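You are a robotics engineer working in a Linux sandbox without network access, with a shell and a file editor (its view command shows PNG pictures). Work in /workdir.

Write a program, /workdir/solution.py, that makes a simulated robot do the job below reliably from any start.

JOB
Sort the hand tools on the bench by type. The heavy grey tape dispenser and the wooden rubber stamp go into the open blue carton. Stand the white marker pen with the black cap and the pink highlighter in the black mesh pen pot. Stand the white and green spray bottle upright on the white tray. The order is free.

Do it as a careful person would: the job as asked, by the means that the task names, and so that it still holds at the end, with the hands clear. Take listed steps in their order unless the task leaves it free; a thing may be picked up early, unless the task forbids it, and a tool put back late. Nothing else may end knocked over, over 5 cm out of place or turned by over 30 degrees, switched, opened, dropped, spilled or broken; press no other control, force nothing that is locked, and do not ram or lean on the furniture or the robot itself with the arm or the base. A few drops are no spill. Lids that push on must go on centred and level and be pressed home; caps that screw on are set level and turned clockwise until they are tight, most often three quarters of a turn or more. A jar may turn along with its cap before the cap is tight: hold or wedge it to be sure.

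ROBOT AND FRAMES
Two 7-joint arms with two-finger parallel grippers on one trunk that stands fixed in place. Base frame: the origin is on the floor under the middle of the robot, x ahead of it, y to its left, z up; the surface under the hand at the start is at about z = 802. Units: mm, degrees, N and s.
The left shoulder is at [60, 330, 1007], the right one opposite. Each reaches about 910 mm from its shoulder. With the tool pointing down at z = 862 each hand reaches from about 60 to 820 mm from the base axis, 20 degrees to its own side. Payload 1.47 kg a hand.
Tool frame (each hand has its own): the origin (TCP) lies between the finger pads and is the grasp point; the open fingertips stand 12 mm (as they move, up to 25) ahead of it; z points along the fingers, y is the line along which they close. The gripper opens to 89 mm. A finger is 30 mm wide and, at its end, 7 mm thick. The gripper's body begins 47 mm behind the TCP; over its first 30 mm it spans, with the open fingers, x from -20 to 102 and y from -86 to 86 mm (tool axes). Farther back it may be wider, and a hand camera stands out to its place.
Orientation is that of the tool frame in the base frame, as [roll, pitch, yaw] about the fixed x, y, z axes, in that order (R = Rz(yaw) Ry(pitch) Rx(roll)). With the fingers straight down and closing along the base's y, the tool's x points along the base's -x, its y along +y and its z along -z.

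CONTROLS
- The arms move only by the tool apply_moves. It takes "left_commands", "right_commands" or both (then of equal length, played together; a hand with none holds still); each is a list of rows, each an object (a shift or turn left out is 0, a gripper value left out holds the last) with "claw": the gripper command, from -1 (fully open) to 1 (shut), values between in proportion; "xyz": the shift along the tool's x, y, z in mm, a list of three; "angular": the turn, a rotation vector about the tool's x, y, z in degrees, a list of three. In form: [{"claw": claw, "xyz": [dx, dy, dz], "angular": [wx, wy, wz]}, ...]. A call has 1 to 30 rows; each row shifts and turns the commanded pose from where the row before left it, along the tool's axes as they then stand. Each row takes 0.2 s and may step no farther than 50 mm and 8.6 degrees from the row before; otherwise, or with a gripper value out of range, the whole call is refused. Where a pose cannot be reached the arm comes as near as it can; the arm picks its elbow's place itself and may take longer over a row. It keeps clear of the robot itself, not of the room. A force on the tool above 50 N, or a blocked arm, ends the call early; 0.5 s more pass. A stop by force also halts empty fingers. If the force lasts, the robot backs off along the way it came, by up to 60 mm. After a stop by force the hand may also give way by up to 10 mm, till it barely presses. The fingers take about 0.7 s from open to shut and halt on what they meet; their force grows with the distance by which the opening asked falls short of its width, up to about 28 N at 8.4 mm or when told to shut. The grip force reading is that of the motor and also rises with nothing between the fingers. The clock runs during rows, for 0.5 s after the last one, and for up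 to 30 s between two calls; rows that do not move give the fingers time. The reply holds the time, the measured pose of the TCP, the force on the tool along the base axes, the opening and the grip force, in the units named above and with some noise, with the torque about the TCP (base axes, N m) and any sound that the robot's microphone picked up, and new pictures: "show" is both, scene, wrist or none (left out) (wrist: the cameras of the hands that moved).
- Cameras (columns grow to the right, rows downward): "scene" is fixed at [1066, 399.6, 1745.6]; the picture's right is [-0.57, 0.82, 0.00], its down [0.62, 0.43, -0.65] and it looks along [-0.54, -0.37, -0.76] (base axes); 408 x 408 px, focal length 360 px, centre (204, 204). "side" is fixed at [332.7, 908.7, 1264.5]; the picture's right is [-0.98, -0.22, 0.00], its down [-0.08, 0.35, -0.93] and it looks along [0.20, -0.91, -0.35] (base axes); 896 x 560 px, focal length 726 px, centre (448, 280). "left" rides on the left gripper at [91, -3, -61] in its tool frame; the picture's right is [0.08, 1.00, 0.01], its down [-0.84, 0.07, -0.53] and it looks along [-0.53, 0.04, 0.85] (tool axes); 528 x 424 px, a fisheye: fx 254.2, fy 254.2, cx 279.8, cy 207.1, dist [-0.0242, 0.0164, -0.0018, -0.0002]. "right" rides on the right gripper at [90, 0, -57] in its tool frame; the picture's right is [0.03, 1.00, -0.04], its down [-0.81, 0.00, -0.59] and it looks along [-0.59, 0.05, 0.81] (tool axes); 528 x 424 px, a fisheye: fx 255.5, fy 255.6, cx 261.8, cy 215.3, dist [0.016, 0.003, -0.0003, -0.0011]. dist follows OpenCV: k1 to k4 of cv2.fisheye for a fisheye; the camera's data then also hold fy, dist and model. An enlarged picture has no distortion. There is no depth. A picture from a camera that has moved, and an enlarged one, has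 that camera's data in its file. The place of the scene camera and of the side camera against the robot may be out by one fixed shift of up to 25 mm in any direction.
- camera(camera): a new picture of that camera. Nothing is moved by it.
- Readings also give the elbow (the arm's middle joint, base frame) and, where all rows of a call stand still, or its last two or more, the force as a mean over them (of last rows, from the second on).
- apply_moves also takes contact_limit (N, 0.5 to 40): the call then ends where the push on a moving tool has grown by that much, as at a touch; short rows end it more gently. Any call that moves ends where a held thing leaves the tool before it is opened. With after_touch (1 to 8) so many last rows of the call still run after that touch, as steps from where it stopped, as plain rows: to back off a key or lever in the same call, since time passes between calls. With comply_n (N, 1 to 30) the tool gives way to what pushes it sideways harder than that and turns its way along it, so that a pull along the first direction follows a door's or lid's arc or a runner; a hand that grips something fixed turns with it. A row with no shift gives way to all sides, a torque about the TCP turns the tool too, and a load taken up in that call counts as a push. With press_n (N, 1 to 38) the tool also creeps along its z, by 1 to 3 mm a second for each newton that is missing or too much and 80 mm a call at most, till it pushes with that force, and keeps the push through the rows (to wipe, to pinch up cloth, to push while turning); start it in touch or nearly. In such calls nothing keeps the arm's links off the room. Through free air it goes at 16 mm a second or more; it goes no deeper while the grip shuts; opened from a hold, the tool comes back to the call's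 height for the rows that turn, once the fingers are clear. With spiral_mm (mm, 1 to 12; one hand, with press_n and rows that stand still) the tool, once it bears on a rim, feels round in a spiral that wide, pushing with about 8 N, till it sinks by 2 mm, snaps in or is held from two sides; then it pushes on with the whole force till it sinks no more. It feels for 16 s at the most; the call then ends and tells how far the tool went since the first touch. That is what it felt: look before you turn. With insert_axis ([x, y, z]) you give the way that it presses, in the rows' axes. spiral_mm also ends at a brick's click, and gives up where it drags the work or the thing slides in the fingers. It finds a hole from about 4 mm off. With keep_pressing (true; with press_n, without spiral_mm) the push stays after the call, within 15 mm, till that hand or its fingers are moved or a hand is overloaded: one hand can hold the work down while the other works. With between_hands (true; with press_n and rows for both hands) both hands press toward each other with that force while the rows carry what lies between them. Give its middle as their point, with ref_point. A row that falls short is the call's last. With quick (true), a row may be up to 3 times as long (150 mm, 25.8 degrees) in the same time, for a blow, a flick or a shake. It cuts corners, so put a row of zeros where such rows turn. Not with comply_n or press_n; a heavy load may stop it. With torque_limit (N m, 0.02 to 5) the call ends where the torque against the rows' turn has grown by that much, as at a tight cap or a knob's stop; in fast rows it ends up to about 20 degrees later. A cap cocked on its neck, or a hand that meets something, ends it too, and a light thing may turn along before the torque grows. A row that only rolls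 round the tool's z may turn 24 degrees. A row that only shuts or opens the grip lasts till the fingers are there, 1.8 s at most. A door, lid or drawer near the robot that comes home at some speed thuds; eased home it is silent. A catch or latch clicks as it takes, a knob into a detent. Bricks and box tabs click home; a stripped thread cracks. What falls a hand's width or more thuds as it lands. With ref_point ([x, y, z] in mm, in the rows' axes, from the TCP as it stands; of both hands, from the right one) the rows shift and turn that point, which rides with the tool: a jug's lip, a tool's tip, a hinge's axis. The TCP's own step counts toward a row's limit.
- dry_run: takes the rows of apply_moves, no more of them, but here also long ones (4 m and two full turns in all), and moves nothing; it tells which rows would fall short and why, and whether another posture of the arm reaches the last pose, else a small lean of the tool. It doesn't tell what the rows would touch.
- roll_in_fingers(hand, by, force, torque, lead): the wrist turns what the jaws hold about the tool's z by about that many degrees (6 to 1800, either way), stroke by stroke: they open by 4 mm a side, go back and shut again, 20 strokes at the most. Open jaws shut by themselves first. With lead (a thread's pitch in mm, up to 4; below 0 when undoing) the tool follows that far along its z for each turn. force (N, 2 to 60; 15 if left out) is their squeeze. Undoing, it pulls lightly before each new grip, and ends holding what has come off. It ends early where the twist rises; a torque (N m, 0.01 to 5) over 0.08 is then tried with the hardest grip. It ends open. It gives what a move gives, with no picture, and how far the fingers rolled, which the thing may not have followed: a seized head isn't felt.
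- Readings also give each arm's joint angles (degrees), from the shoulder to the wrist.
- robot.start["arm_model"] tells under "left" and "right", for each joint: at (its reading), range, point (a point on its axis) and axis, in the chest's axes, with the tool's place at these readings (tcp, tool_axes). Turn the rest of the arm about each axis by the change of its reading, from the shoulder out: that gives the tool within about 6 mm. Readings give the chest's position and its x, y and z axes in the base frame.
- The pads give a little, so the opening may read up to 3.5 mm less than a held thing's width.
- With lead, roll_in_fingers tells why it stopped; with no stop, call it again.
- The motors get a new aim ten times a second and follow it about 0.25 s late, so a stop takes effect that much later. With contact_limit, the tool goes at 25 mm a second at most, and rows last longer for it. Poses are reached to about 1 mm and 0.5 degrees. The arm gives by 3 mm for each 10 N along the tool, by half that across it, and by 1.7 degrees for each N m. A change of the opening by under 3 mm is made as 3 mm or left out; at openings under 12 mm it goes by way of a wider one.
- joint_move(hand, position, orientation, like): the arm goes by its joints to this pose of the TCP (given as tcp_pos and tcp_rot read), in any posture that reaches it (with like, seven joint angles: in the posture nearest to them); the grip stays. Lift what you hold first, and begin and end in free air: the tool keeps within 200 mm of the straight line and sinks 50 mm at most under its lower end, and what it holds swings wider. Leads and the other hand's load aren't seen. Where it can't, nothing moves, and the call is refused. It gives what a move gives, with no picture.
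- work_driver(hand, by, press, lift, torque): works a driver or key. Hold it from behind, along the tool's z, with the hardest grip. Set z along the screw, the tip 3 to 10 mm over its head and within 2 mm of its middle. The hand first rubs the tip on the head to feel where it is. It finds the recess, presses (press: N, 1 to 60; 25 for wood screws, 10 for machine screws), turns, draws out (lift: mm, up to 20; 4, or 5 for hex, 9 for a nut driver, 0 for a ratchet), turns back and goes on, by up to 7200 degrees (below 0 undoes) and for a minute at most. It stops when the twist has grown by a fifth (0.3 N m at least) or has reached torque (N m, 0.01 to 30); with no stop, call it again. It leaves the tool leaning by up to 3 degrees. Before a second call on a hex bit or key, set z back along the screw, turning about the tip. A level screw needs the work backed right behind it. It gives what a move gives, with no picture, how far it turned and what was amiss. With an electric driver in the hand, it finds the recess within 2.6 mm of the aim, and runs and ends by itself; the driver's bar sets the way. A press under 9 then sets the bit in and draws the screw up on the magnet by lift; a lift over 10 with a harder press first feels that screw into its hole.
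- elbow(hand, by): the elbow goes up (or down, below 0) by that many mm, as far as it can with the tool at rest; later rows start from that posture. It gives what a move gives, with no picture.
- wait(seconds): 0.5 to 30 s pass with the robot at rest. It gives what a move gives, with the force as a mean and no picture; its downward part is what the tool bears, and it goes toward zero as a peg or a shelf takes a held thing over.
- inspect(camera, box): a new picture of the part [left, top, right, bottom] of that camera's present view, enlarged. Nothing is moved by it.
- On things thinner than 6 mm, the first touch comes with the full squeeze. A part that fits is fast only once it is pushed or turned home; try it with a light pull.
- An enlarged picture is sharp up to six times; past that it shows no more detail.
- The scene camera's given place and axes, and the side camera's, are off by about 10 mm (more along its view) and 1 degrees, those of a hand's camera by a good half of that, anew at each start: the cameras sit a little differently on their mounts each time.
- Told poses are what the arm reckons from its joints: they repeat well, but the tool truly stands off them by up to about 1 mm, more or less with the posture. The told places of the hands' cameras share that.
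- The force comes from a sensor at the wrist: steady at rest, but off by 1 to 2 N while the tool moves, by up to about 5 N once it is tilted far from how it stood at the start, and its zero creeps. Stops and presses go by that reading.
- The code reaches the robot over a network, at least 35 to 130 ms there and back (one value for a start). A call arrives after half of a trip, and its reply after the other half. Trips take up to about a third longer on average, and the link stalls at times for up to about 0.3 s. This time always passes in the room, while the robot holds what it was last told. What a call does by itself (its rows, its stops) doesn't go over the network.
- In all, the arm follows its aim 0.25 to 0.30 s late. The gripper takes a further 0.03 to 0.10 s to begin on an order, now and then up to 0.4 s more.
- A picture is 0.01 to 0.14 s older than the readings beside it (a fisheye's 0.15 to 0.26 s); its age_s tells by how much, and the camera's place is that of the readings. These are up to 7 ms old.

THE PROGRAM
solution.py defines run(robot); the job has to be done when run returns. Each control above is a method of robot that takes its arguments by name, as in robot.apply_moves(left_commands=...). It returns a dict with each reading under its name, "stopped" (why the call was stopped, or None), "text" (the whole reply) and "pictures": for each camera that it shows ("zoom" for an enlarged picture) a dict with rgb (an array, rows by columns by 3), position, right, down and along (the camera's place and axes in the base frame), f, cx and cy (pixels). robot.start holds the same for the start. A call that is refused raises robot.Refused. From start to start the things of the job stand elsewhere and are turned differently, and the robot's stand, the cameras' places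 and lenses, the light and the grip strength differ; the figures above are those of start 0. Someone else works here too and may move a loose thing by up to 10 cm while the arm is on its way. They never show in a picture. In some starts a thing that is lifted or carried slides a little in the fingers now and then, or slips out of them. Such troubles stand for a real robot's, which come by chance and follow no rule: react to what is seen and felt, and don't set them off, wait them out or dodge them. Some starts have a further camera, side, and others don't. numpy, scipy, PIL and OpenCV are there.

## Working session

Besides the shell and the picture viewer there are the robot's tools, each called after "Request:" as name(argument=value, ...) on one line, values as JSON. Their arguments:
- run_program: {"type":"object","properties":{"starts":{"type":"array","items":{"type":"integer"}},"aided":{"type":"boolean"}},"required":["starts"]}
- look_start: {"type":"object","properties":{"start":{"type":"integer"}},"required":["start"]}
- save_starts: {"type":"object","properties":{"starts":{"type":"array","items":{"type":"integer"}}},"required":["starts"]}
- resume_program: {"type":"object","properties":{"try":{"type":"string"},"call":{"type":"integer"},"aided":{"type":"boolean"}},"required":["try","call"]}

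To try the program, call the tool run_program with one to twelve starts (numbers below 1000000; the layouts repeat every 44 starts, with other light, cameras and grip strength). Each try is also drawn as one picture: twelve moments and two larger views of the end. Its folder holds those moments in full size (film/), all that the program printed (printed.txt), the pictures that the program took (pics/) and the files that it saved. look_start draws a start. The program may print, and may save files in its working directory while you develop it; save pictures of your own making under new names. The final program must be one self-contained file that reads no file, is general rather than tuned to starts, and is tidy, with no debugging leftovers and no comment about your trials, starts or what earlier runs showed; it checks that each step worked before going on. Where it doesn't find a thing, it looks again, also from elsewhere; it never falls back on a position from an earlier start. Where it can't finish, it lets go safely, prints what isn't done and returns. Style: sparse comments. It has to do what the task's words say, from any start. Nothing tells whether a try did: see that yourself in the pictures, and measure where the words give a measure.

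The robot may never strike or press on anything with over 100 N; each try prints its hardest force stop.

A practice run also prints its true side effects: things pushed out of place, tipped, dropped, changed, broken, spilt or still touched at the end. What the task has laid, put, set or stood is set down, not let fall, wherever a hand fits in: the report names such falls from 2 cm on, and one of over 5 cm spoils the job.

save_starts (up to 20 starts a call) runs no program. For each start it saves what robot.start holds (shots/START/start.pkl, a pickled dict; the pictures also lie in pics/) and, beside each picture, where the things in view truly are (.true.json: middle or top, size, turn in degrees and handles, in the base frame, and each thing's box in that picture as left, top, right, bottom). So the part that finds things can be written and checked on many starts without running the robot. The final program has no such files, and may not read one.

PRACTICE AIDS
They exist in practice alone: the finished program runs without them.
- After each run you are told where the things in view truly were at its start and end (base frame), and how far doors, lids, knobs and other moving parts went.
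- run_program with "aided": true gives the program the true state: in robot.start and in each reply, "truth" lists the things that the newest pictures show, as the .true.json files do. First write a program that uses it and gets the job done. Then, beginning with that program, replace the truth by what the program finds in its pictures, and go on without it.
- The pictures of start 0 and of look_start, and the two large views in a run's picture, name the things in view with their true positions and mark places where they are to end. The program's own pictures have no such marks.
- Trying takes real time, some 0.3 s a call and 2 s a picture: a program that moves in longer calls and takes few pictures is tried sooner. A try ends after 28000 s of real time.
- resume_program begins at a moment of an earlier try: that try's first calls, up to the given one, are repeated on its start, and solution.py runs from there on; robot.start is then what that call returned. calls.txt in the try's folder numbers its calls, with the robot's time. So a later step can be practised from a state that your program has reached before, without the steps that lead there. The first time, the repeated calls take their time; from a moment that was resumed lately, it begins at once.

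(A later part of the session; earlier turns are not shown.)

```bash
cd /workdir/dev && cat src/b_shapes.py src/c_zscene.py
```

```text
# ---------------------------------------------------------------- the things

@dataclass
class Grip:
    """Where to hold a thing: across `axis` if it is round, else closing along `axis`."""
    point: tuple
    axis: np.ndarray
    width: float
    depth: float
    tilt: float
    round: bool = False
    cost: float = 0


@dataclass(eq=False)
class Thing:
    """Probes are (colour, points); a leading '-' asks for any other colour."""
    name: str
    parts: list
    probes: list
    blocks: list
    step: float = 5
    grips: tuple = ()
    rests: list = field(default_factory=lambda: [np.eye(4)])
    symmetry: float = 360
    centring: float = 0
    entry: float = 45
    opaque: bool = True
    keys: int = 1
    pose: np.ndarray = None
    lost: bool = True

    def __post_init__(self):
        self.corners = np.vstack([piece.corners for piece in self.parts or self.blocks])
        self.middle = (self.corners.min(0) + self.corners.max(0)) / 2
        self.radius = norm(self.corners - self.middle, axis=1).max()

    def centre(self, frame=None):
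        return carry(self.pose if frame is None else frame, self.middle[None])[..., 0, :]

    def foot(self, frame=None):
        frame = self.pose if frame is None else frame
        return (frame[..., 2, :3] @ self.corners.T).min(-1) + frame[..., 2, 3]

    def resting(self, frame, level):
        return shift(z=level - self.foot(frame)) @ frame

    def balls(self):
        return np.vstack([block.balls() for block in self.blocks])

    def holds(self, points, margin):
        return self.blocks[0].outside(carry(inv(self.pose), points)) < -margin

    def hides(self, eye, points):
        hidden = np.zeros(len(points), bool)
        if norm(np.cross(unit(points - eye), self.centre() - eye), axis=1).min() < self.radius:
            eye, points = carry(inv(self.pose), eye[None])[0], carry(inv(self.pose), points)
            for part in self.parts:
                hidden |= part.crossing(eye, points) < 1 - 2.5 / norm(points - eye, axis=1)
        return hidden

    def moved(self, before):
        return norm(carry(self.pose, self.corners) - carry(before, self.corners), axis=-1).max(-1)

    def nearest_twin(self, frame):
        """Of the poses that look just like this one, the nearest to the present pose."""
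        twins = frame @ turn(Z, np.arange(0, 360, self.symmetry))
        return twins[self.moved(twins).argmin()]


def pen(name, half, radius, hold, bands, probes):
    grips = [Grip((end * hold, 0, 0), X, 2 * radius, radius - 1, 40, round=True) for end in (-1, 1)]
    return Thing(name, [Part(colour, rod(a, b, radius), 4) for colour, a, b in bands], probes,
                 [Block((-half, half), (-radius, radius), (-radius, radius))], 5, grips)


def catalogue():
    dispenser = Thing(
        "tape dispenser",
        [Part("tape", wheel(26.5, 39.5, 32.5, 9.5)), Part("dark", wheel(26.5, 39.5, 16, 22)),
         Part("tape", slab(9.5, (20, 71.3), (-66, 56), (-66, 55.5))),
         Part(None, slab(29, (-75, 0), (75, 0), (72, 28), (-75, 32))),
         Part(None, slab(28, (-75, 0), (-50, 0), (-50, 35), (-62, 54), (-74, 54))),
         *[Part(None, slab(5.5, (-30, 30), (72, 28), (35, 52)) + [0, y, 0]) for y in (-23, 23)]],
        [("tape", lattice((26, 42, 10), 0, 62)),
         ("tape", np.array([(1, 0, 50), (-20, 0, 64), (-40, 0, 60), (-57, 0, 57)])),
         ("dark", lattice(24, (-16, 16), 52)), ("-tape", lattice((-50, -20, 30), (-22, 22), 64)),
         ("-tape", lattice((-78, 72), 0, 60))],
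        [Block((-75, 75), (-29, 29), (0, 38)), Block((-75, -52), (-28, 28), (30, 57)),
         Block((-10, 65), (-29, 29), (25, 53)), Block((-6, 59), (-10, 10), (52, 72))],
        grips=[Grip((0, 0, 28), Y, 58, 16, 40), Grip((22, 0, 64), Y, 19, 7, 20, cost=2.2),
               Grip((15, 0, 35), Z, 71, 12, 40)],
        rests=[np.eye(4), turn(X, 90), turn(X, -90)])
    stamp = Thing(
        "rubber stamp",
        [Part("wood", np.vstack([rounded(31, 15.5, 3, 4), rounded(30.5, 15, 3, 18.5)]), 4),
         Part(None, lattice((-26, 26), (-18, 18), (0, 9)), 60), Part("wood", loft((8.5, 8.5, 18), (7, 7, 36)), 4),
         Part("wood", loft((7, 7, 35), (13, 13, 50), (15.7, 15.7, 60), (13.8, 13.8, 70), (8, 8, 75), (1, 1, 78)), 4)],
        [("wood", lattice(0, 0, (62, 70, 50, 35))), ("wood", lattice((-24, 24), (-7, 7), 15)),
         ("-wood", oval(27, 27, 66, 8)), ("-wood", border(42, 27, 16))],
        [Block((-31, 31), (-16, 16), (0, 19)), Block((-16, 16), (-16, 16), (19, 78), 16)],
        grips=[Grip((0, 0, 60), Z, 31, 18, 50, round=True)],
        rests=[np.eye(4), turn(X, 90), turn(Y, 105)], symmetry=180)
    bottle = Thing(
        "spray bottle",
        [Part("pale", loft((47, 24, 0), (53, 29, 8), (53, 29, 105), (47, 28, 120), (35, 23, 140)), 8),
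         Part("pale", loft((35, 23, 139), (25, 20.5, 160), (15, 15, 183)), 6),
         Part("pale", loft((14, 14, 182), (14, 14, 210))),
         Part("green", loft((16.5, 16.5, 209), (16.5, 16.5, 227))), Part("green", loft((11, 11, 226), (11, 11, 240))),
         Part("bright", slab(12.5, (-46, 249), (-46, 269), (22, 269), (32, 262), (40, 232), (34, 227), (16, 239))),
         Part("green", lattice((-58, -46), (-8, 8), (252, 268)), 4),
         Part("green", slab(7, (-42, 248), (-32, 246), (-39, 202), (-46, 202), (-47, 222)))],
        [("green", np.array([(0, 0, 218), (-52, 0, 260)])),
         ("green", np.array([(-42, 0, 210), (-42, 0, 228), (-8, 0, 218), (-52, 0, 260)])),
         ("bright", lattice((-32, -5, 22), 0, 264)), ("pale", lattice((-30, 0, 30), 0, 125)),
         ("-green", lattice((-80, 60), 0, (220, 260)))],
        [Block((-53, 53), (-29, 29), (0, 130), 25), Block((-35, 35), (-24, 24), (130, 168), 22),
         Block((-17, 17), (-17, 17), (168, 228), 17), Block((-58, 40), (-13, 13), (230, 270)),
         Block((-47, -38), (-7, 7), (202, 240))],
        grips=[Grip((0, 0, 253), Y, 26, 16, 90), Grip((0, 0, 205), Z, 33, 14, 90, round=True, cost=0.8)],
        rests=[np.eye(4), *turn(X, 90) @ turn(Z, [0, 180, 90, 270, 45, 135, 225, 315])], keys=2)
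    highlighter = pen(
        "highlighter", 61, 8.2, 53,
        [("pale", -61, -53), ("pink", -53, 17), ("bright", 17, 19), ("pink", 19, 61)],
        [("pink", lattice((0, -15, -32, -47), 0, 2)), ("pink", lattice((28, 42, 55), 0, 2)),
         ("-pink", lattice(-57, 0, 2)), ("-pink", lattice((-40, 0, 40), (-19, 19), 2)),
         ("-pink", lattice((-63, 70), 0, 2))])
    marker = pen(
        "marker pen", 67.5, 8.7, 57,
        [("dark", -67.5, -59.5), ("bright", -59.5, 19), ("dark", 19, 67.5)],
        [("dark", lattice((43, 27, 59), 0, 5)), ("-dark", lattice((30, 55), -21, 6)),
         ("-dark", lattice((30, 55), 21, 6)), ("bright", lattice((-52, -42), 0, 6)),
         ("bright", lattice((0, 11), 0, 6)), ("-bright", lattice((-63.5, 25), 0, 6))])
    carton = Thing(
        "carton",
        [Part("blue", lattice(xs, ys, zs), 10) for xs, ys, zs in (
            ((-100, -98), (-140, 140), (0, 110)), ((98, 100), (-140, 140), (0, 110)),
            ((-100, 100), (-140, -138), (0, 110)), ((-100, 100), (138, 140), (0, 110)),
            ((-100, 100), (-140, 140), (0, 1)))],
        [("blue", border(88, 128, 105)), ("blue", border(88, 128, 10)), ("-blue", border(116, 156, 112))],
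        [Block((-100, 100), (-140, 140), (0, 110), wall=3)], 12, symmetry=180, entry=138)
    pot = Thing(
        "pen pot",
        [Part("dark", loft((40, 40, 92, 32), (40, 40, 98, 32))), Part("dark", loft((40, 40, 0, 32), (40, 40, 6, 32)))],
        [("dark", np.vstack([[(0, 0, 3)], oval(30, 30, 3, 6)])), ("dark", oval(37, 37, 94, 12)),
         ("-dark", oval(51, 51, 98, 8)), ("-dark", oval(54, 54, 0, 8))],
        [Block((-40, 40), (-40, 40), (0, 98), 40, wall=4)], symmetry=1, entry=124, opaque=False)
    tray = Thing(
        "tray",
        [Part("white", np.vstack([rounded(149, 111.5, 14, 16), rounded(149, 111.5, 14, 18)]), 10),
         Part(None, lattice((-110, 110), (-70, 70), (0, 16)), 600)],
        [("white", lattice((0, -70, 70), (0, -50, 50), 5)), ("white", border(130, 93, 10)),
         ("-white", border(166, 129, 20))],
        [Block((-150, 150), (-113, 113), (0, 19), 14, wall=8)], 12, symmetry=180, centring=1.5, opaque=False)
    along = np.array([0, -250, 250, -500, 500])
    shelf = Thing(
        "shelf",
        [Part(None, lattice((285, 290), (-600, 600), (0, 620)), 600),
         *[Part("steel", slab(600, (-5, z), (5, z + 42), (7, z + 42)), 20) for z in (298, 578)]],
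        [("steel", lattice(0, along, 320)), ("steel", lattice(0, along, (587, 611))), ("dark", lattice(0, along, 565)),
         ("red", lattice((-150, 0, 150), (830, 1000), (80, 280))), ("-steel", lattice(0, along, (285, 353))),
         ("steel", lattice(0, (-585, 585), (320, 600))), ("-steel", lattice(0, (-615, 615), (320, 600))),
         ("dark", lattice(285, 575, (420, 500))), ("-dark", lattice(285, 680, (420, 500)))],
        [Block((-10, 400), (-620, 620), (295, 900)), Block((10, 400), (-150, 150), (195, 300)),
         Block((270, 400), (-700, 1300), (0, 900)), Block((-310, 300), (-700, -430), (0, 130)),
         Block((-300, 250), (712, 1118), (170, 385), 70), Block((-265, 215), (735, 1095), (0, 170)),
         Block((-350, -275), (800, 1030), (150, 350))], 12, opaque=False)
    return carton, shelf, tray, pot, bottle, dispenser, stamp, highlighter, marker


BENCH_HEIGHT, FLOOR = 800, 4
BENCH_FROM_SHELF = Block((-595, 280), (-620, 1250), (-30, 0))
class Scene:
    """Where the things are, as far as the pictures have shown."""

    def __init__(self):
        self.things = catalogue()
        self.carton, self.shelf, self.tray, self.pot, self.bottle, dispenser, stamp, highlighter, marker = self.things
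        self.homes = {self.bottle: self.tray, dispenser: self.carton, stamp: self.carton,
                      highlighter: self.pot, marker: self.pot}
        self.better_after = {stamp: dispenser, marker: highlighter}
        self.level, self.bare = BENCH_HEIGHT, np.zeros((0, 3))

    def known(self, but=None):
        return [thing for thing in self.things if thing.pose is not None and thing is not but]

    def on_bench(self, points, margin):
        if self.shelf.pose is None:
            return np.ones(len(points), bool)
        return BENCH_FROM_SHELF.outside(carry(inv(self.shelf.pose), points)) < -margin

    def ground(self, points):
        """The height of whatever would bear a thing at these points."""
        heights = np.full(len(points), float(self.level))
        for holder in (self.carton, self.tray, self.pot):
            if holder.pose is not None:
                heights[holder.holds(points, 0)] = self.level + FLOOR
        return heights

    def at_home(self, thing):
        home = self.homes[thing]
        if thing.pose is None or home.pose is None or thing.foot() > self.level + 25:
            return False
        if home is self.tray:
            return thing.pose[2, 2] > 0.99 and home.holds(carry(thing.pose, thing.parts[0].corners), 0).all()
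        return home.holds(thing.centre()[None], 5)[0] and (home is self.carton or abs(thing.pose[2, 0]) > 0.7)

    def contents(self, holder):
        return [thing for thing, home in self.homes.items() if home is holder and self.at_home(thing)]

    def map_bench(self, views):
        """Note the spots of bare bench, well away from its edges."""
        spots = lattice(range(300, 800, 40), range(-600, 800, 40), self.level)
        share, _ = colour_share(views, "bench", spots[:, None] + loft((35, 35, 0, 6), (75, 75, 0, 12)))
        self.bare = spots[(share.mean(1) > 0.7) & self.on_bench(spots, 90) & (self.ground(spots) == self.level)]

    def settled(self, thing):
        """The pose that a thing takes once it is let go."""
        if self.homes[thing] is self.pot and self.at_home(thing):
            return thing.resting(thing.pose, self.level + FLOOR)
        ups = np.array([thing.pose[:3, :3] @ rest[2, :3] for rest in thing.rests])
        rotation = Rotation.align_vectors([Z], [ups[ups[:, 2].argmax()]])[0].as_matrix()
        return thing.resting(pose(rotation @ thing.pose[:3, :3], origin(thing.pose)), self.ground(thing.centre()[None])[0])

    def search(self, thing, views, near=None):
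        """The likeliest pose of a thing, all over the bench or near a point, and its score."""
        others = self.known(thing)
        spots = lattice(np.arange(50, 1300, thing.step), np.arange(-900, 1300, thing.step), self.level)
        if near is not None:
            spots = spots[norm((spots - near)[:, :2], axis=1) < 115 + thing.radius / 2]
        if thing is self.shelf:
            frames = guesses(thing, views, spots, np.eye(4), np.arange(-60, 60, 2))
            frame, score = best_fit(thing, frames, views, others)
            slid = best_guesses(thing, frame @ shift(y=np.arange(-400, 400, 5)), views, 1) if score else []
            return best_fit(thing, slid, views, others)
        spots, results = spots[self.on_bench(spots, -25)], [(None, 0)]
        if thing in self.homes:
            spots[:, 2] = self.ground(spots)
        if self.homes.get(thing) is self.pot and self.pot.pose is not None:
            x, y, yaw, lean = grid(*[range(-24, 25, 6)] * 2, range(0, 360, 10), (90, -90, 78, -78, 69, -69, 61, -61))
            frames = self.pot.pose @ shift(x, y) @ turn(Z, yaw) @ turn(Y, lean)
            frames = thing.resting(frames, self.level + FLOOR)
            frames = frames[clearance(carry_balls(frames, thing.balls()), [self.pot]) > -5]
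            results.append(best_fit(thing, best_guesses(thing, frames, views, 3), views, others, LEANING))
        yaws = np.arange(0, 360, 360 if thing is self.pot else 6)
        stances = [(spots, rest) for rest in thing.rests]
        if self.homes.get(thing) is self.carton and self.carton.pose is not None:
            by_wall = spots[self.carton.holds(spots, -110)]
            rim = spots[self.carton.holds(spots, -30)]
            rim[:, 2] = self.level + self.carton.corners[:, 2].max()
            stances += [(rim, np.eye(4)), (by_wall, turn(Y, 55)), (by_wall, turn(Y, -55))]
        for footing, rest in stances:
            if len(footing) and max(score for _, score in results) < SURE:
                frames = guesses(thing, views, footing, rest, yaws)
                spread = ANY_HEIGHT if thing is self.carton else ON_SURFACE if rest[2, 2] == 1 else LEANING
                results.append(best_fit(thing, frames, views, others, spread))
        frame, score = max(results, key=lambda result: result[1])
        if thing in self.homes and 0 < score < SURE:
            propped = best_fit(thing, shift(z=[0, 10]) @ frame, views, others, LEANING)
            return propped if propped[1] > score + 0.15 else (frame, score)
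        return frame, score

    def find(self, thing, views):
        frame, score = self.search(thing, views)
        if score > FOUND:
            thing.pose, thing.lost = frame, False
            if thing is self.carton:
                self.level = thing.foot()
        return score > FOUND

    def track(self, thing, views, least=0):
        """Follow a thing's shifts over `least` mm; None if its place is hidden, False if it is gone."""
        others = self.known(thing)
        if least:
            views = [view for view in views if unit(view.eye - thing.centre())[2] > 0.38]
        if not views or agreement(thing, thing.pose, views, others)[1] < (0.7 if least else 0.4):
            return None
        spread = np.multiply(ON_SURFACE if thing.pose[2, 2] > 0.9999 else LEANING, (0.15, 0.15, 1, 1, 1, 0.25))
        frame, score = best_fit(thing, [thing.pose], views, others, spread)
        if score < SURE:
            elsewhere = self.search(thing, views, thing.centre())
            if elsewhere[1] > max(score + (0.13 if thing.lost else 0.22), FOUND):
                frame, score = elsewhere
        thing.lost = score < STILL_THERE
        if thing.lost:
            return False
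        frame = thing.nearest_twin(frame)
        if thing.moved(frame) > 10:
            for inner in self.contents(thing):
                inner.pose = frame @ inv(thing.pose) @ inner.pose
        if thing.moved(frame) > least:
            thing.pose = frame
        return True
```

View /workdir/runs/017_start142/film.png

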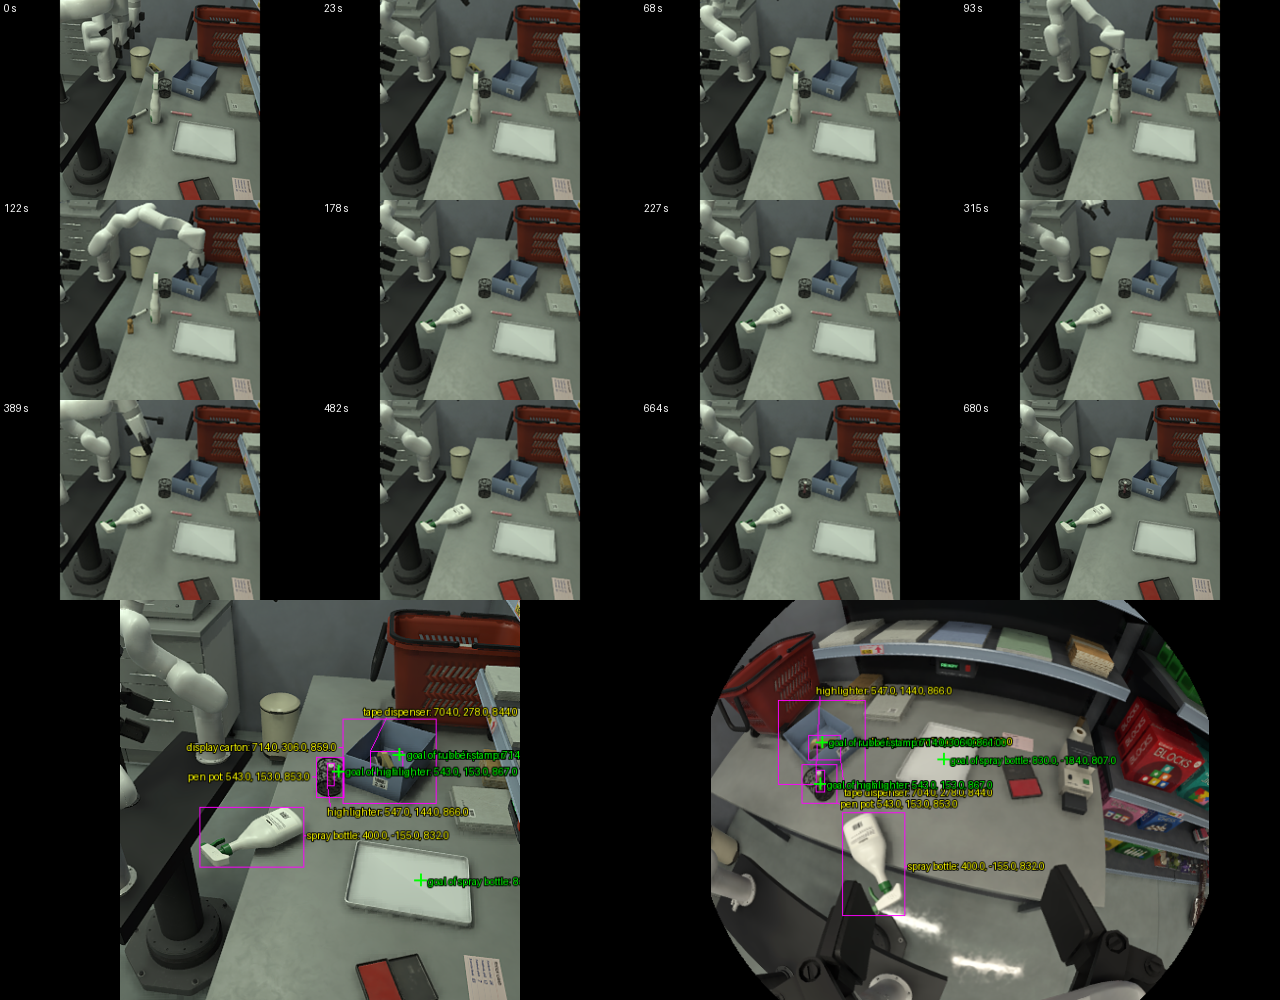

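```bash
cd /workdir/runs; grep -n -B22 -A3 'pen pot is not' 017_start143/log.txt | cut -c1-170 | head -60; echo ======; grep -n -B14 -A8 'REFUSED' 017_start144/log.txt | cut -c1-170 | head -60
```

```text
140-  TRACK marker pen True [0.73] moved 1.19 err [ 1.5  0.4 -0.9] yaw -0 ttilt 0
141-      > l 184.60 apply 3  [ 531.  -175.5  912.9] q [ 27  43  30  73 -23  60   7] F [-0.3 -0.2  0.2] [0.04, -0.05, 0.0] w 45.20 0.10 
142-      > l 188.30 apply 7 6 [ 537.6 -187.2  838.6] q [ 29  50  28  71 -25  54   8] F [-0.3  0.1  0.7] [0.0, -0.04, 0.01] w 45.20 0.00 
143-   view 30 left
144-   view 31 right
145-  TRACK marker pen True [0.71] moved 0.35 err [ 1.5  0.5 -0.8] yaw 0 ttilt 0
146-      > l 192.00 apply 14 3 [ 537.3 -187.1  831.8] q [ 30  51  27  72 -25  53   8] F [-0.4  0.6  1.2] [-0.01, -0.04, 0.01] w 45.20 0.30 stopped in row 11 (left hand):
147-      > l 193.50 apply 4  [ 537.2 -187.3  834.9] q [ 29  51  27  72 -25  53   8] F [0.  0.6 0.7] [-0.06, 0.01, -0.01] w 45.20 0.10 
148-      > l 194.50 apply 2  [ 537.2 -187.3  834.7] q [ 29  51  27  72 -25  53   8] F [-0.1  0.4  0.7] [-0.03, -0.01, 0.01] w 45.20 0.00 
149-      > l 195.90 apply 2  [ 537.2 -187.3  834.7] q [ 29  51  27  72 -25  53   8] F [0.1 0.4 0.7] [-0.02, 0.03, 0.0] w 20.30 27.50 
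150-      > l 197.90 apply 6 20 [ 537.8 -186.9  860.2] q [ 29  49  28  70 -24  56   8] F [-0.3 -0.1  0.1] [0.02, -0.04, 0.01] w 20.30 27.90 
151-      > l 198.90 apply 2  [ 537.8 -186.9  860.3] q [ 29  49  28  70 -24  56   8] F [-0.4  0.   0.2] [0.01, -0.06, 0.01] w 20.30 27.90 
152-  GRASPED weight 0.50
153-   view 32 left
154-   view 33 right
155-  hold [0.71] moved 2.51 rot [-0.1  1.   1. ] err [ 0.6 -0.1  0.4] yaw -1 ttilt 0
156-      > l 204.40 apply 18  [ 715.1  -19.7 1057.1] q [ 63  50 -28  74 -88  70 125] F [1.6 2.8 3.7] [-0.2, 0.48, -0.25] w 20.30 28.00 
157-  travelled 2.31 tilt 98.88
158-   view 34 left
159-   view 35 right
160-  hold [0.5, 0.51] moved 1.77 rot [ 0.1 -0.2 -0.4] err [ 0.1  0.6 -0.3] yaw 23 ttilt 89
161-  TRACK pen pot None [] moved 0.00 err [-1.4 -0.9  0.2] yaw -21 ttilt 0
162:PRINT Trying again: the pen pot is not to be seen
163-   view 36 left
164-   view 37 right
165-  hold [0.54, 0.54] moved 0.32 rot [ 0.1 -0.1 -0.1] err [ 0.1  0.7 -1.3] yaw 20 ttilt 89
166-      > l 208.00 apply 3  [ 703.6  -22.8 1058. ] q [ 64  49 -28  76 -88  72 125] F [1.2 2.5 4.1] [-0.25, 0.52, -0.23] w 20.30 28.20 
167-  travelled 2.28 tilt 99.11
168-   view 38 left
169-   view 39 right
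170-  hold [0.48, 0.48] moved 0.55 rot [ 0.  -0.1  0.1] err [ 0.8  1.2 -1.3] yaw -45 ttilt 90
171-  TRACK pen pot None [] moved 0.00 err [-1.4 -0.9  0.2] yaw -21 ttilt 0
172:PRINT Trying again: the pen pot is not to be seen
173-   view 40 left
174-   view 41 right
175-  hold [0.49, 0.49] moved 0.22 rot [ 0.1  0.  -0. ] err [ 0.7  1.2 -1.1] yaw -64 ttilt 90
176-  travelled 2.40 tilt 99.14
177-   view 42 left
178-   view 43 right
179-  hold [0.48, 0.47] moved 0.15 rot [ 0. -0. -0.] err [ 0.6  1.3 -1.2] yaw -81 ttilt 90
180-  TRACK pen pot None [] moved 0.00 err [-1.4 -0.9  0.2] yaw -21 ttilt 0
181:PRINT Trying again: the pen pot is not to be seen
182-   view 44 left
183-   view 45 right
184-  hold [0.5, 0.52] moved 0.24 rot [ 0.   0.1 -0.1] err [ 0.6  1.3 -1. ] yaw 86 ttilt 90
======
247-      > l 319.20 apply 2  [841.2 -34.8 922.8] q [-143  -65  151   62  154   46 -134] F [0.1 0.3 0.5] [0.04, 0.04, -0.03] w 32.50 0.00 
248-      > l 323.10 apply 8 5 [793.3  11.8 967.6] q [-139  -48  149   87  151   54 -137] F [-0.1  0.2  0.6] [0.05, 0.05, 0.0] w 32.50 0.10 
249-   view 60 left
250-   view 61 right
251-  TRACK marker pen True [0.63] moved 1.75 err [-1.6 -0.1  1.1] yaw -16 ttilt 91
252-      > l 325.60 apply 3  [793.4  11.9 973. ] q [-139  -47  148   87  150   54 -136] F [0.1 0.3 0.5] [0.05, 0.04, -0.04] w 32.50 0.20 
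253-      > l 330.10 apply 19  [ 328.4  416.7 1321. ] q [-102   60  161   92  134  -86 -168] F [-0.4  0.4  0.5] [-0.01, 0.02, -0.03] w 32.50 0.00 
254-      > l 331.30 apply 3  [ 329.8  419.8 1320.5] q [-101   60  160   91  134  -86 -169] F [-0.6  0.5  0.4] [-0.02, -0.01, -0.02] w 32.50 0.00 
255-  travelled 1.61 tilt 58.75
256-      > l 333.00 apply 2  [ 329.8  419.7 1320.6] q [-101   60  160   91  134  -86 -169] F [-0.5  0.3  0.3] [-0.01, -0.02, 0.0] w 88.80 0.10 
257-   view 62 left
258-   view 63 right
259-PICK spray bottle right 3.69 grip (0, 0, 205) tilt 90.00 open 61 cpu 0.91
260-      > l 336.60 apply 3 10 [ 329.8  419.7 1320.6] q [-101   60  160   91  134  -86 -169] F [-0.4  0.3  0.6] [0.0, 0.02, -0.01] w 88.80 0.00 
261:REFUSED joint_move it found no way there; nothing moved
262-PRINT Setback: it found no way there; nothing moved
263-      > r 338.20 apply 4  [ 329.8 -420.1 1319.8] q [   8  -29  -38   89 -150  -78  127] F [ 1.2  0.2 -0.9] [0.03, 0.0, 0.04] w 88.50 0.00 
264-  travelled 0.45 tilt 58.75
265-      > l 339.50 apply 3  [ 329.7  419.6 1319.6] q [-101   60  160   91  134  -86 -169] F [-0.5  0.5  0.3] [-0.03, -0.02, -0.03] w 88.80 0.00 
266-  travelled 1.38 tilt 58.75
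267-   view 64 left
268-   view 65 right
269-PICK spray bottle right 4.11 grip (0, 0, 205) tilt 90.00 open 61 cpu 0.90
270-      > l 343.20 apply 3 10 [ 329.7  419.5 1319.6] q [-101   60  160   91  134  -86 -169] F [-0.4  0.4  0.2] [-0.02, -0.02, -0.02] w 88.80 0.10 
271:REFUSED joint_move it found no way there; nothing moved
272-PRINT Setback: it found no way there; nothing moved
273-      > l 344.60 apply 3  [ 330.   420.7 1319.6] q [-102   60  160   92  134  -86 -168] F [-0.5  0.3  0.2] [-0.02, -0.02, -0.02] w 88.80 0.00 
274-      > l 345.80 apply 3  [ 330.   419.6 1319.8] q [-101   60  160   91  134  -86 -168] F [-0.3  0.4  0.2] [-0.03, -0.02, -0.03] w 88.80 0.10 
275-  travelled 1.37 tilt 58.75
276-  travelled 0.32 tilt 58.75
277-   view 66 left
278-   view 67 right
279-PICK spray bottle right 4.41 grip (0, 0, 205) tilt 90.00 open 61 cpu 1.15
```

```bash
cd /workdir/runs; grep -n -B22 -A16 'no way to put' 017_start149/log.txt | cut -c1-190; cat ../dev/src/c_vision.py
```

```text
387-  travelled 0.00 tilt 65.00
388-      > l 501.40 apply 2  [ 330.7  420.2 1320.3] q [  17  -32  -39   88 -157  -76  133] F [ 0.7 -0.1 -0.3] [0.0, 0.0, -0.01] w 58.80 0.10 
389-      > l 505.00 apply 15  [517.9  71.1 933.4] q [  42   30  -43  104 -109  -62   68] F [0.1 0.3 0.2] [-0.01, 0.03, 0.0] w 58.80 0.00 
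390-      > l 506.20 apply 3  [519.4  73.  934.2] q [  42   30  -43  104 -109  -62   69] F [ 0.4 -0.2  0.2] [0.04, 0.03, -0.02] w 58.80 0.00 
391-  travelled 0.59 tilt 40.00
392-   view 94 left
393-   view 95 right
394-  TRACK rubber stamp True [0.86] moved 3.09 err [ 1.3 -0.4 -1.5] yaw 0 ttilt 0
395-      > l 508.80 apply 3  [524.1  72.8 933.7] q [  41   32  -43  101 -109  -64   69] F [ 0.2 -0.5  0.1] [0.06, 0.02, 0.0] w 58.80 0.20 
396-      > l 512.40 apply 8 6 [535.5  22.3 878.4] q [  41   40  -37   98 -102  -59   67] F [ 0.5 -0.2  0.1] [0.03, 0.05, -0.03] w 58.80 0.00 
397-   view 96 left
398-   view 97 right
399-  TRACK rubber stamp True [0.85] moved 0.22 err [ 1.4 -0.3 -1.7] yaw 0 ttilt 0
400-      > l 515.00 apply 5 6 [535.   23.1 872. ] q [  41   40  -37   99 -101  -58   65] F [ 0.4 -0.1  0.3] [0.04, 0.04, -0.03] w 58.80 0.00 
401-      > l 516.00 apply 2  [535.1  23.2 872.1] q [  41   40  -37   99 -101  -58   65] F [ 0.4 -0.3  0. ] [0.03, 0.04, -0.02] w 58.80 0.10 
402-      > l 517.40 apply 2  [534.2  22.8 872.6] q [  41   40  -37   99 -102  -58   66] F [ 0.3 -0.4  0.4] [0.07, 0.04, -0.02] w 30.70 28.00 
403-      > l 519.30 apply 6 20 [534.6  22.9 897.9] q [  42   38  -38   97 -105  -60   70] F [ 0.4 -0.3 -0.2] [0.05, 0.03, -0.02] w 30.70 28.70 
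404-      > l 520.30 apply 2  [534.7  23.  897.5] q [  42   38  -38   97 -105  -60   70] F [ 0.8 -0.1 -0.3] [0.02, 0.08, -0.06] w 30.70 27.70 
405-  GRASPED weight 0.30
406-   view 98 left
407-   view 99 right
408-  hold [0.7] moved 2.70 rot [-0.2 -1.8 -0.2] err [ 0.6  0.6 -2.5] yaw 0 ttilt 0
409:PRINT Trying again: no way to put the rubber stamp down
410-   view 100 left
411-   view 101 right
412-  hold [0.7] moved 0.36 rot [-0.1  0.1 -0.2] err [ 0.6  0.7 -2.7] yaw 0 ttilt 0
413-      > l 524.00 apply 19  [564.6  59.6 942.6] q [  42   34  -43   96 -108  -58   81] F [0.4 0.  0.1] [0.01, 0.04, -0.02] w 0.00 23.30 stopped in row 4 (left hand): the held thing left t
414-      > r 525.30 wait 0  [ 330.2 -420.3 1319.8] q [-78 -30   3 108  69 126 -94] F [-0.3 -0.2 -0.9] [0.11, -0.09, -0.02] w 88.80 0.00 
415-PRINT Setback: the rubber stamp slipped out of the fingers
416-      > l 529.10 apply 15  [ 330.   420.7 1320.3] q [  15  -31  -39   88 -156  -77  131] F [ 0.8  0.2 -0.4] [-0.03, -0.01, -0.04] w 0.00 22.90 
417-      > l 530.30 apply 3  [ 330.7  419.4 1320. ] q [  15  -31  -38   89 -156  -76  132] F [ 0.8  0.  -0.3] [-0.01, 0.0, -0.02] w 0.00 23.10 
418-  travelled 0.91 tilt 58.75
419-      > l 531.90 apply 2  [ 330.7  419.4 1319.9] q [  15  -31  -38   89 -156  -76  132] F [ 0.9  0.2 -0.2] [-0.02, 0.02, -0.04] w 88.80 0.00 
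420-      > r 533.70 apply 6  [ 329.8 -420.1 1319.8] q [-86 -47   5 116  67 114 -80] F [ 0.   0.  -0.8] [0.04, -0.09, 0.01] w 88.80 0.10 
421-  travelled 0.05 tilt 58.75
422-   view 102 left
423-   view 103 right
424-    track rubber stamp True [0.08, 0.93] moved 27.83 err [-1.6 -0.7 -1.5] yaw 0 ttilt 0
425-PICK tape dispenser None cpu 1.99
# ---------------------------------------------------------------- vision

# Memberships by log lightness, log red/green and log blue/green, all relative to the bench.
COLOURS = {
    "dark": lambda light, r, b: ramp(light, -0.45, -0.8) * ramp(np.hypot(r, b), 0.35, 0.2),
    "white": lambda light, r, b: ramp(light, 0.05, 0.28) * ramp(np.hypot(r, b), 0.16, 0.09),
    "bright": lambda light, r, b: ramp(light, -0.4, 0.25) * ramp(np.hypot(r, b), 0.2, 0.1),
    "bench": lambda light, r, b: ramp(abs(light), 0.55, 0.3) * ramp(np.hypot(r, b), 0.14, 0.07),
    "pale": lambda light, r, b: ramp(light, -0.6, 0.1) * ramp(np.hypot(r, b), 0.2, 0.1),
    "pink": lambda light, r, b: ramp(r, 0.1, 0.22) * ramp(r, 0.75, 0.6) * ramp(b, -0.05, 0.01),
    "wood": lambda light, r, b: ramp(b, -0.15, -0.25) * ramp(r + 0.5 * b, -0.03, 0.04) * ramp(r, 0.65, 0.5),
    "tape": lambda light, r, b: ramp(b, -0.13, -0.24) * ramp(r + 0.5 * b, 0.04, -0.02) * ramp(r, -0.03, 0.03),
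    "green": lambda light, r, b: ramp(r, -0.12, -0.35) * ramp(b, -0.1, -0.3),
    "blue": lambda light, r, b: ramp(b - r, 0.11, 0.2) * ramp(r, 0.05, 0) * ramp(b, 0.03, 0.08),
    "steel": lambda light, r, b: ramp(b - r, 0.03, 0.09) * ramp(light, -0.3, 0.05),
    "red": lambda light, r, b: ramp(r, 0.4, 0.6),
}
ON_SURFACE = (30, 30, 1, 0.01, 0.01, 20)
ANY_HEIGHT = (30, 30, 15, 0.01, 0.01, 20)
LEANING = (20, 20, 6, 10, 10, 15)
IN_HAND = (6, 0.7, 6, 1.5, 12, 1.5)
STILL_THERE, FOUND, SURE = 0.22, 0.33, 0.55
MOST_PER_VIEW = 5


class View:
    """An undistorted picture, with the robot's own body masked out."""

    def __init__(self, picture, hand, blocks, balls):
        self.rgb, self.hand, self.blocks, self.balls = picture["rgb"], hand, blocks, balls
        self.focal, self.middle = picture["f"], np.array([picture["cx"], picture["cy"]]) - 0.5
        self.told = camera_pose(picture)

    def logs(self):
        return np.log(cv2.GaussianBlur(self.rgb.astype(np.float32), (0, 0), 0.7) + 8)

    def mount(self, correction):
        self.frame = self.told @ correction
        self.eye, self.inward = origin(self.frame), inv(self.frame)
        self.clear = np.zeros(self.rgb.shape[:2], np.uint8)
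        self.clear[2:-2, 2:-2] = 1
        outlines = list(self.blocks)
        for *centre, radius in self.balls:
            sight = unit(centre - self.eye)
            side = unit(np.cross(sight, self.frame[:3, 1]))
            outlines.append(centre + oval(radius, radius, 0, 10) @ [side, np.cross(sight, side), sight])
        for corners in outlines:
            depth = carry(self.inward, corners)[:, 2:] - 8
            front, back = grid(np.flatnonzero(depth > 0), np.flatnonzero(depth <= 0))
            cuts = corners[front] + (corners[back] - corners[front]) * depth[front] / (depth[front] - depth[back])
            corners = np.vstack([corners[depth[:, 0] > 0], cuts])
            if len(corners) > 2:
                cv2.fillConvexPoly(self.clear, cv2.convexHull(self.project(corners).astype(np.int32)), 0)

    def balance(self, grey):
        red, green, blue = cv2.split(self.logs() - grey.astype(np.float32))
        self.tones = cv2.merge([(red + green + blue) / 3, red - green, blue - green])
        self.maps = {}

    def colour(self, name):
        if name not in self.maps:
            self.maps[name] = COLOURS[name](*cv2.split(self.tones))
        return self.maps[name]

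    def project(self, points):
        local = points @ self.inward[:3, :3].T + self.inward[:3, 3]
        return local[..., :2] * (self.focal / np.maximum(local[..., 2:], 1e-3)) + self.middle

    def pixels(self, points, others=()):
        """Flat pixel indices of points, and whether each is in plain view past the other things."""
        height, width = self.clear.shape
        spot = (self.project(points) + 0.5).clip(0, (width - 1, height - 1)).astype(np.int32)
        index = spot[..., 1] * width + spot[..., 0]
        seen = self.clear.ravel()[index] > 0
        for other in others:
            if other.opaque and seen.any():
                seen[seen] = ~other.hides(self.eye, points[seen])
        return index, seen


def camera_pose(picture):
    axes = np.array([picture["right"], picture["down"], picture["along"]]).T
    return pose(Rotation.from_matrix(axes).as_matrix(), picture["position"])


def bench_grey(views, points):
    """The commonest colour at these points."""
    logs = np.vstack([view.logs().reshape(-1, 3)[index[seen]]
                      for view in views for index, seen in [view.pixels(points)]])
    grey = np.median(logs, 0)
    for _ in range(8):
        light = (logs - grey).mean(1, keepdims=True)
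        weight = np.exp(-(light[:, 0] / 0.25) ** 2 - (norm(logs - grey - light, axis=1) / 0.05) ** 2)
        grey = weight @ logs / weight.sum()
    return grey


def feature_matches(views):
    """Rows of two view numbers, the two rays in camera axes and the feature's size."""
    sift = cv2.SIFT_create(nfeatures=1500, contrastThreshold=0.02, enable_precise_upscale=True)
    features, matches = {}, []
    for number, view in enumerate(views):
        grey = cv2.cvtColor(view.rgb, cv2.COLOR_RGB2GRAY)
        grey = cv2.convertScaleAbs(grey, alpha=min(2, 170 / max(np.percentile(grey, 90), 1)))
        spots, codes = sift.detectAndCompute(grey, cv2.erode(view.clear, np.ones((15, 15))))
        if len(spots) > 2:
            rays = np.c_[(np.array([s.pt for s in spots]) - view.middle) / view.focal, np.ones(len(spots))]
            features[number] = unit(rays), unit(np.sqrt(codes)), np.array([s.size for s in spots])
    for i, j in combinations(features, 2):
        (rays_i, codes_i, size_i), (rays_j, codes_j, size_j) = features[i], features[j]
        base = origin(views[i].told) - origin(views[j].told)
        if norm(base) < 30:
            continue
        planes = unit(np.cross(rays_i @ views[i].told[:3, :3].T, base))
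        likeness = (codes_i @ codes_j.T) * (abs(planes @ views[j].told[:3, :3] @ rays_j.T) < 0.06)
        own, nearest = np.arange(len(rays_i)), np.argsort(-likeness, 1)[:, :2]
        best, second = np.sqrt((2 - 2 * likeness[own[:, None], nearest]).clip(0)).T
        sure = (best < np.minimum(0.75 * second, 0.4)) & (likeness.argmax(0)[nearest[:, 0]] == own)
        matches += [(i, j, *rays_i[a], *rays_j[b], max(size_i[a], size_j[b]))
                    for a, b in zip(own[sure], nearest[sure, 0])]
    return np.unique(np.array(matches).reshape(-1, 9), axis=0)


def calibrate(views):
    """How each hand camera really sits on its mount, from features seen in several views."""
    matches = feature_matches(views)
    first, second = matches[:, :2].astype(int).T
    told = np.array([view.told for view in views])
    hands = [int(view.hand == "right") for view in views]
    spread = np.repeat([[3.5, 0.45]] * 2 + [[0.4, 0.06]] * len(views), 3, axis=1)

    def corrections(x):
        x = x.reshape(-1, 6) * spread
        return pose(position=x[:, :3]) @ rotate(x[:, 3:])

    def errors(x):
        frames = corrections(x)
        frames = told @ frames[hands] @ frames[2:]
        a = np.einsum("nij,nj->ni", frames[first, :3, :3], matches[:, 2:5])
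        b = np.einsum("nij,nj->ni", frames[second, :3, :3], matches[:, 5:8])
        base = origin(frames)[first] - origin(frames)[second]
        plane_a, plane_b = np.cross(base, a), np.cross(base, b)
        scale = np.hypot(norm(plane_a, axis=1), norm(plane_b, axis=1)) * np.hypot(1, matches[:, 8] / 6)
        return 300 * (plane_a * b).sum(1) / scale

    x, steps = np.zeros(spread.size), np.eye(spread.size)
    for tolerance in (4, 4, 2, 2, 1, 1, 0.5, 0.5, 0.3, 0.3, 0.3, 0.3):
        error = errors(x)
        slopes = np.array([(errors(x + 1e-3 * step) - error) / 1e-3 for step in steps])
        weight = 1 / (1 + (error / tolerance) ** 2) / max(tolerance, 0.4) ** 2
        x -= np.linalg.solve(slopes * weight @ slopes.T + steps, slopes @ (weight * error) + x)
    return dict(zip(("left", "right"), corrections(x)))


def colour_share(views, colour, points, others=()):
    """How much the points have a colour in the views that show them, and in how many those are."""
    total = count = 0
    for view in views:
        index, seen = view.pixels(points, others)
        total, count = total + view.colour(colour).ravel()[index] * seen, count + seen
    return total / np.maximum(count, 1), count


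def probe_score(thing, frames, views, others=()):
    score = np.ones(len(frames))
    for number, (colour, points) in enumerate(thing.probes):
        alive = np.flatnonzero(score > max(0.12 * score.max(initial=0), 0.25 * 0.55 ** number))
        share, count = colour_share(views, colour.lstrip("-"), carry(frames[alive], points), others)
        share = np.where(count, 1 - share if colour[0] == "-" else share, 0.4)
        factor = np.zeros(len(frames))
        factor[alive] = 0.05 + 0.95 * share.mean(1)
        score *= factor
    return score ** (1 / len(thing.probes))


def agreement(thing, frame, views, others):
    """Like probe_score, but without the probes that the thing itself covers; also the share in view."""
    colours = np.array([str(part.colour) for part in thing.parts])
    factors, shown = [], []
    for name, points in thing.probes:
        colour, wanted = name.lstrip("-"), name[0] != "-"
        total = count = 0
        for view in views:
            index, seen = view.pixels(carry(frame, points), others)
            if thing.opaque:
                eye = carry(inv(frame), view.eye[None])[0]
                entries = np.array([part.crossing(eye, points) for part in thing.parts])
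                seen &= (np.isfinite(entries).any(0) & (colours[entries.argmin(0)] == colour)) == wanted
            share = view.colour(colour).ravel()[index]
            total, count = total + (share if wanted else 1 - share) * seen, count + seen
        factors.append(0.05 + 0.95 * np.where(count, total / np.maximum(count, 1), 0.55).mean())
        shown += [(count > 0).mean()] * wanted
    return np.prod(factors) ** (1 / len(factors)), np.mean(shown)


def best_guesses(thing, frames, views, count):
    score, chosen = probe_score(thing, frames, views), []
    good = score >= max(0.25, 0.75 * score.max(initial=0))
    frames, score = frames[good], score[good]
    ends = carry(frames, np.array([thing.corners.min(0), thing.corners.max(0)]))
    while len(chosen) < count and score.any():
        best = score.argmax()
        chosen.append(best)
        score[norm(ends - ends[best], axis=2).max(1) < 5 * thing.step] = 0
    return frames[chosen]


def guesses(thing, views, spots, rest, yaws):
    """The likeliest of the poses that put a key probe over a spot of its colour."""
    rest, (colour, points), frames = thing.resting(rest, 0), thing.probes[0], []
    for key in carry(rest, points[:thing.keys]):
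        share, _ = colour_share(views, colour, spots + key[2] * Z)
        hits = spots[share > max(0.15, 0.35 * share.max(initial=0))]
        stances = turn(Z, yaws) @ shift(-key[0], -key[1]) @ rest
        for some in np.array_split(hits, len(hits) // 300 + 1):
            frames.append(best_guesses(thing, (pose(position=some)[:, None] @ stances).reshape(-1, 4, 4), views, 4))
    return best_guesses(thing, np.concatenate(frames), views, 4)


def visible_outline(thing, frame, view, others):
    """Per colour: the outline points in plain view, their outward normals and lengths."""
    eye = carry(inv(frame), view.eye[None])[0]
    for colour in sorted({part.colour for part in thing.parts if part.colour}):
        pieces = [part.outline(eye) for part in thing.parts if part.colour == colour]
        points, normals, lengths = map(np.concatenate, zip(*pieces))
        nearly = 1 - 2.5 / norm(points - eye, axis=1)
        keep = np.ones(len(points), bool)
        for part in thing.parts:
            keep &= part.crossing(eye, points - 0.3 * normals) > nearly - 0.02 * (part.colour == colour)
            if part.colour == colour:
                keep &= np.isinf(part.crossing(eye, points + 1.5 * normals))
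        points, normals = carry(frame, points), normals @ frame[:3, :3].T
        keep &= view.pixels(points + 3 * normals)[1] & view.pixels(points - 3 * normals, others)[1]
        if keep.any():
            yield colour, points[keep], normals[keep], lengths[keep]


def find_edges(view, colour, points, normals, window):
    """For each outline point: how far out the picture's edge lies (mm), and how clear it is."""
    spots = view.project(points)
    across = view.project(points + normals) - spots
    step = max(0.5, 0.8 / np.median(norm(across, axis=1)))
    reach = int(2 * window / step) + 5
    offsets = np.arange(-reach, reach + 1) * step
    where = (spots[:, None] + offsets[:, None] * across[:, None]).astype(np.float32)
    tones = cv2.remap(view.tones, where, None, cv2.INTER_LINEAR, borderMode=cv2.BORDER_REPLICATE)
    member = COLOURS[colour](*np.moveaxis(tones, -1, 0))
    tones = np.exp(tones[..., :1]) * np.dstack([np.ones_like(member), tones[..., 1:]])
    contrast = norm(tones[:, 3:-1] - tones[:, 1:-3], axis=2)
    inside, outside = cv2.dilate(member, np.ones((1, 4)), anchor=(3, 0))[:, :-4], member[:, 4:]
    faint = 0.02 + 0.05 * tones[..., 0].mean(1, keepdims=True)
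    clarity = contrast / (contrast + faint) * (0.25 + 0.75 * inside) * (1 - 0.5 * outside)
    peak = (contrast[:, 1:-1] >= contrast[:, :-2]) & (contrast[:, 1:-1] >= contrast[:, 2:])
    clarity, offsets = clarity[:, 1:-1] * peak, offsets[3:-3]
    rows, best = np.arange(len(points)), (clarity * np.exp(-0.5 * (offsets / (window + step)) ** 2)).argmax(1)
    before, here, after = (contrast[rows, best + k] for k in range(3))
    fraction = (0.5 * (after - before) / (2 * here - before - after + 1e-6)).clip(-0.5, 0.5)
    return offsets[best] + step * fraction, clarity[rows, best], step


def fit(thing, frame, views, others, spread=ON_SURFACE, pivot=None):
    """Slide a thing's outline onto the edges in the views; returns the pose and its support, 0 to 1."""
    pivot = pose(position=thing.centre(frame)) if pivot is None else pivot
    spread, local, x, support = np.array(spread, float), inv(pivot) @ frame, np.zeros(6), 0
    for window in np.geomspace(1.6 * thing.step, 1.5, 4 + thing.step // 4):
        rows = []
        for number, view in enumerate(views):
            for colour, points, normals, lengths in visible_outline(thing, frame, view, others):
                offsets, clarity, step = find_edges(view, colour, points, normals, window)
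                normals = normals @ pivot[:3, :3]
                slopes = np.c_[normals, np.radians(np.cross(carry(inv(pivot), points), normals))] * spread
                noise = 0.4 + 0.3 * step + 0.001 * norm(points - view.eye, axis=1)
                lengths = lengths * (0.3 if colour == "pale" else 1)
                rows.append(np.c_[slopes, offsets, clarity, lengths, noise, np.full(len(noise), number)])
        if not rows:
            return frame, 0
        rows = np.vstack(rows)
        slopes, (offsets, clarity, lengths, noise, source), change = rows[:, :6], rows[:, 6:].T, np.zeros(6)
        for tolerance in (window, 0.7 * window, 0.5 * window, 0.4 * window):
            miss = (offsets - slopes @ change) / (tolerance + noise)
            weight = clarity ** 2 * lengths / 5 / (1 + miss ** 2) ** 2
            weight /= noise ** 2 * (1 + np.bincount(source.astype(int), weight)[source.astype(int)] / MOST_PER_VIEW)
            change = np.linalg.solve(slopes.T * weight @ slopes + np.eye(6), slopes.T @ (weight * offsets) - x)
        x += change
        frame = pivot @ pose(position=(x * spread)[:3]) @ rotate((x * spread)[3:]) @ local
        close = abs(offsets - slopes @ change) < 1.5 * noise + 0.015 * thing.radius
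        support = lengths @ (close * ramp(clarity, 0.15, 0.4)) / (lengths.sum() + 20)
    return frame, support


def best_fit(thing, frames, views, others, spread=ON_SURFACE, pivot=None):
    """The best of the fits that begin at these poses, and its score."""
    best, top = None, 0
    for frame in frames:
        frame, support = fit(thing, frame, views, others, spread, pivot)
        score = support * agreement(thing, frame, views, others)[0]
        if score > top:
            best, top = frame, score
    return best, top
```

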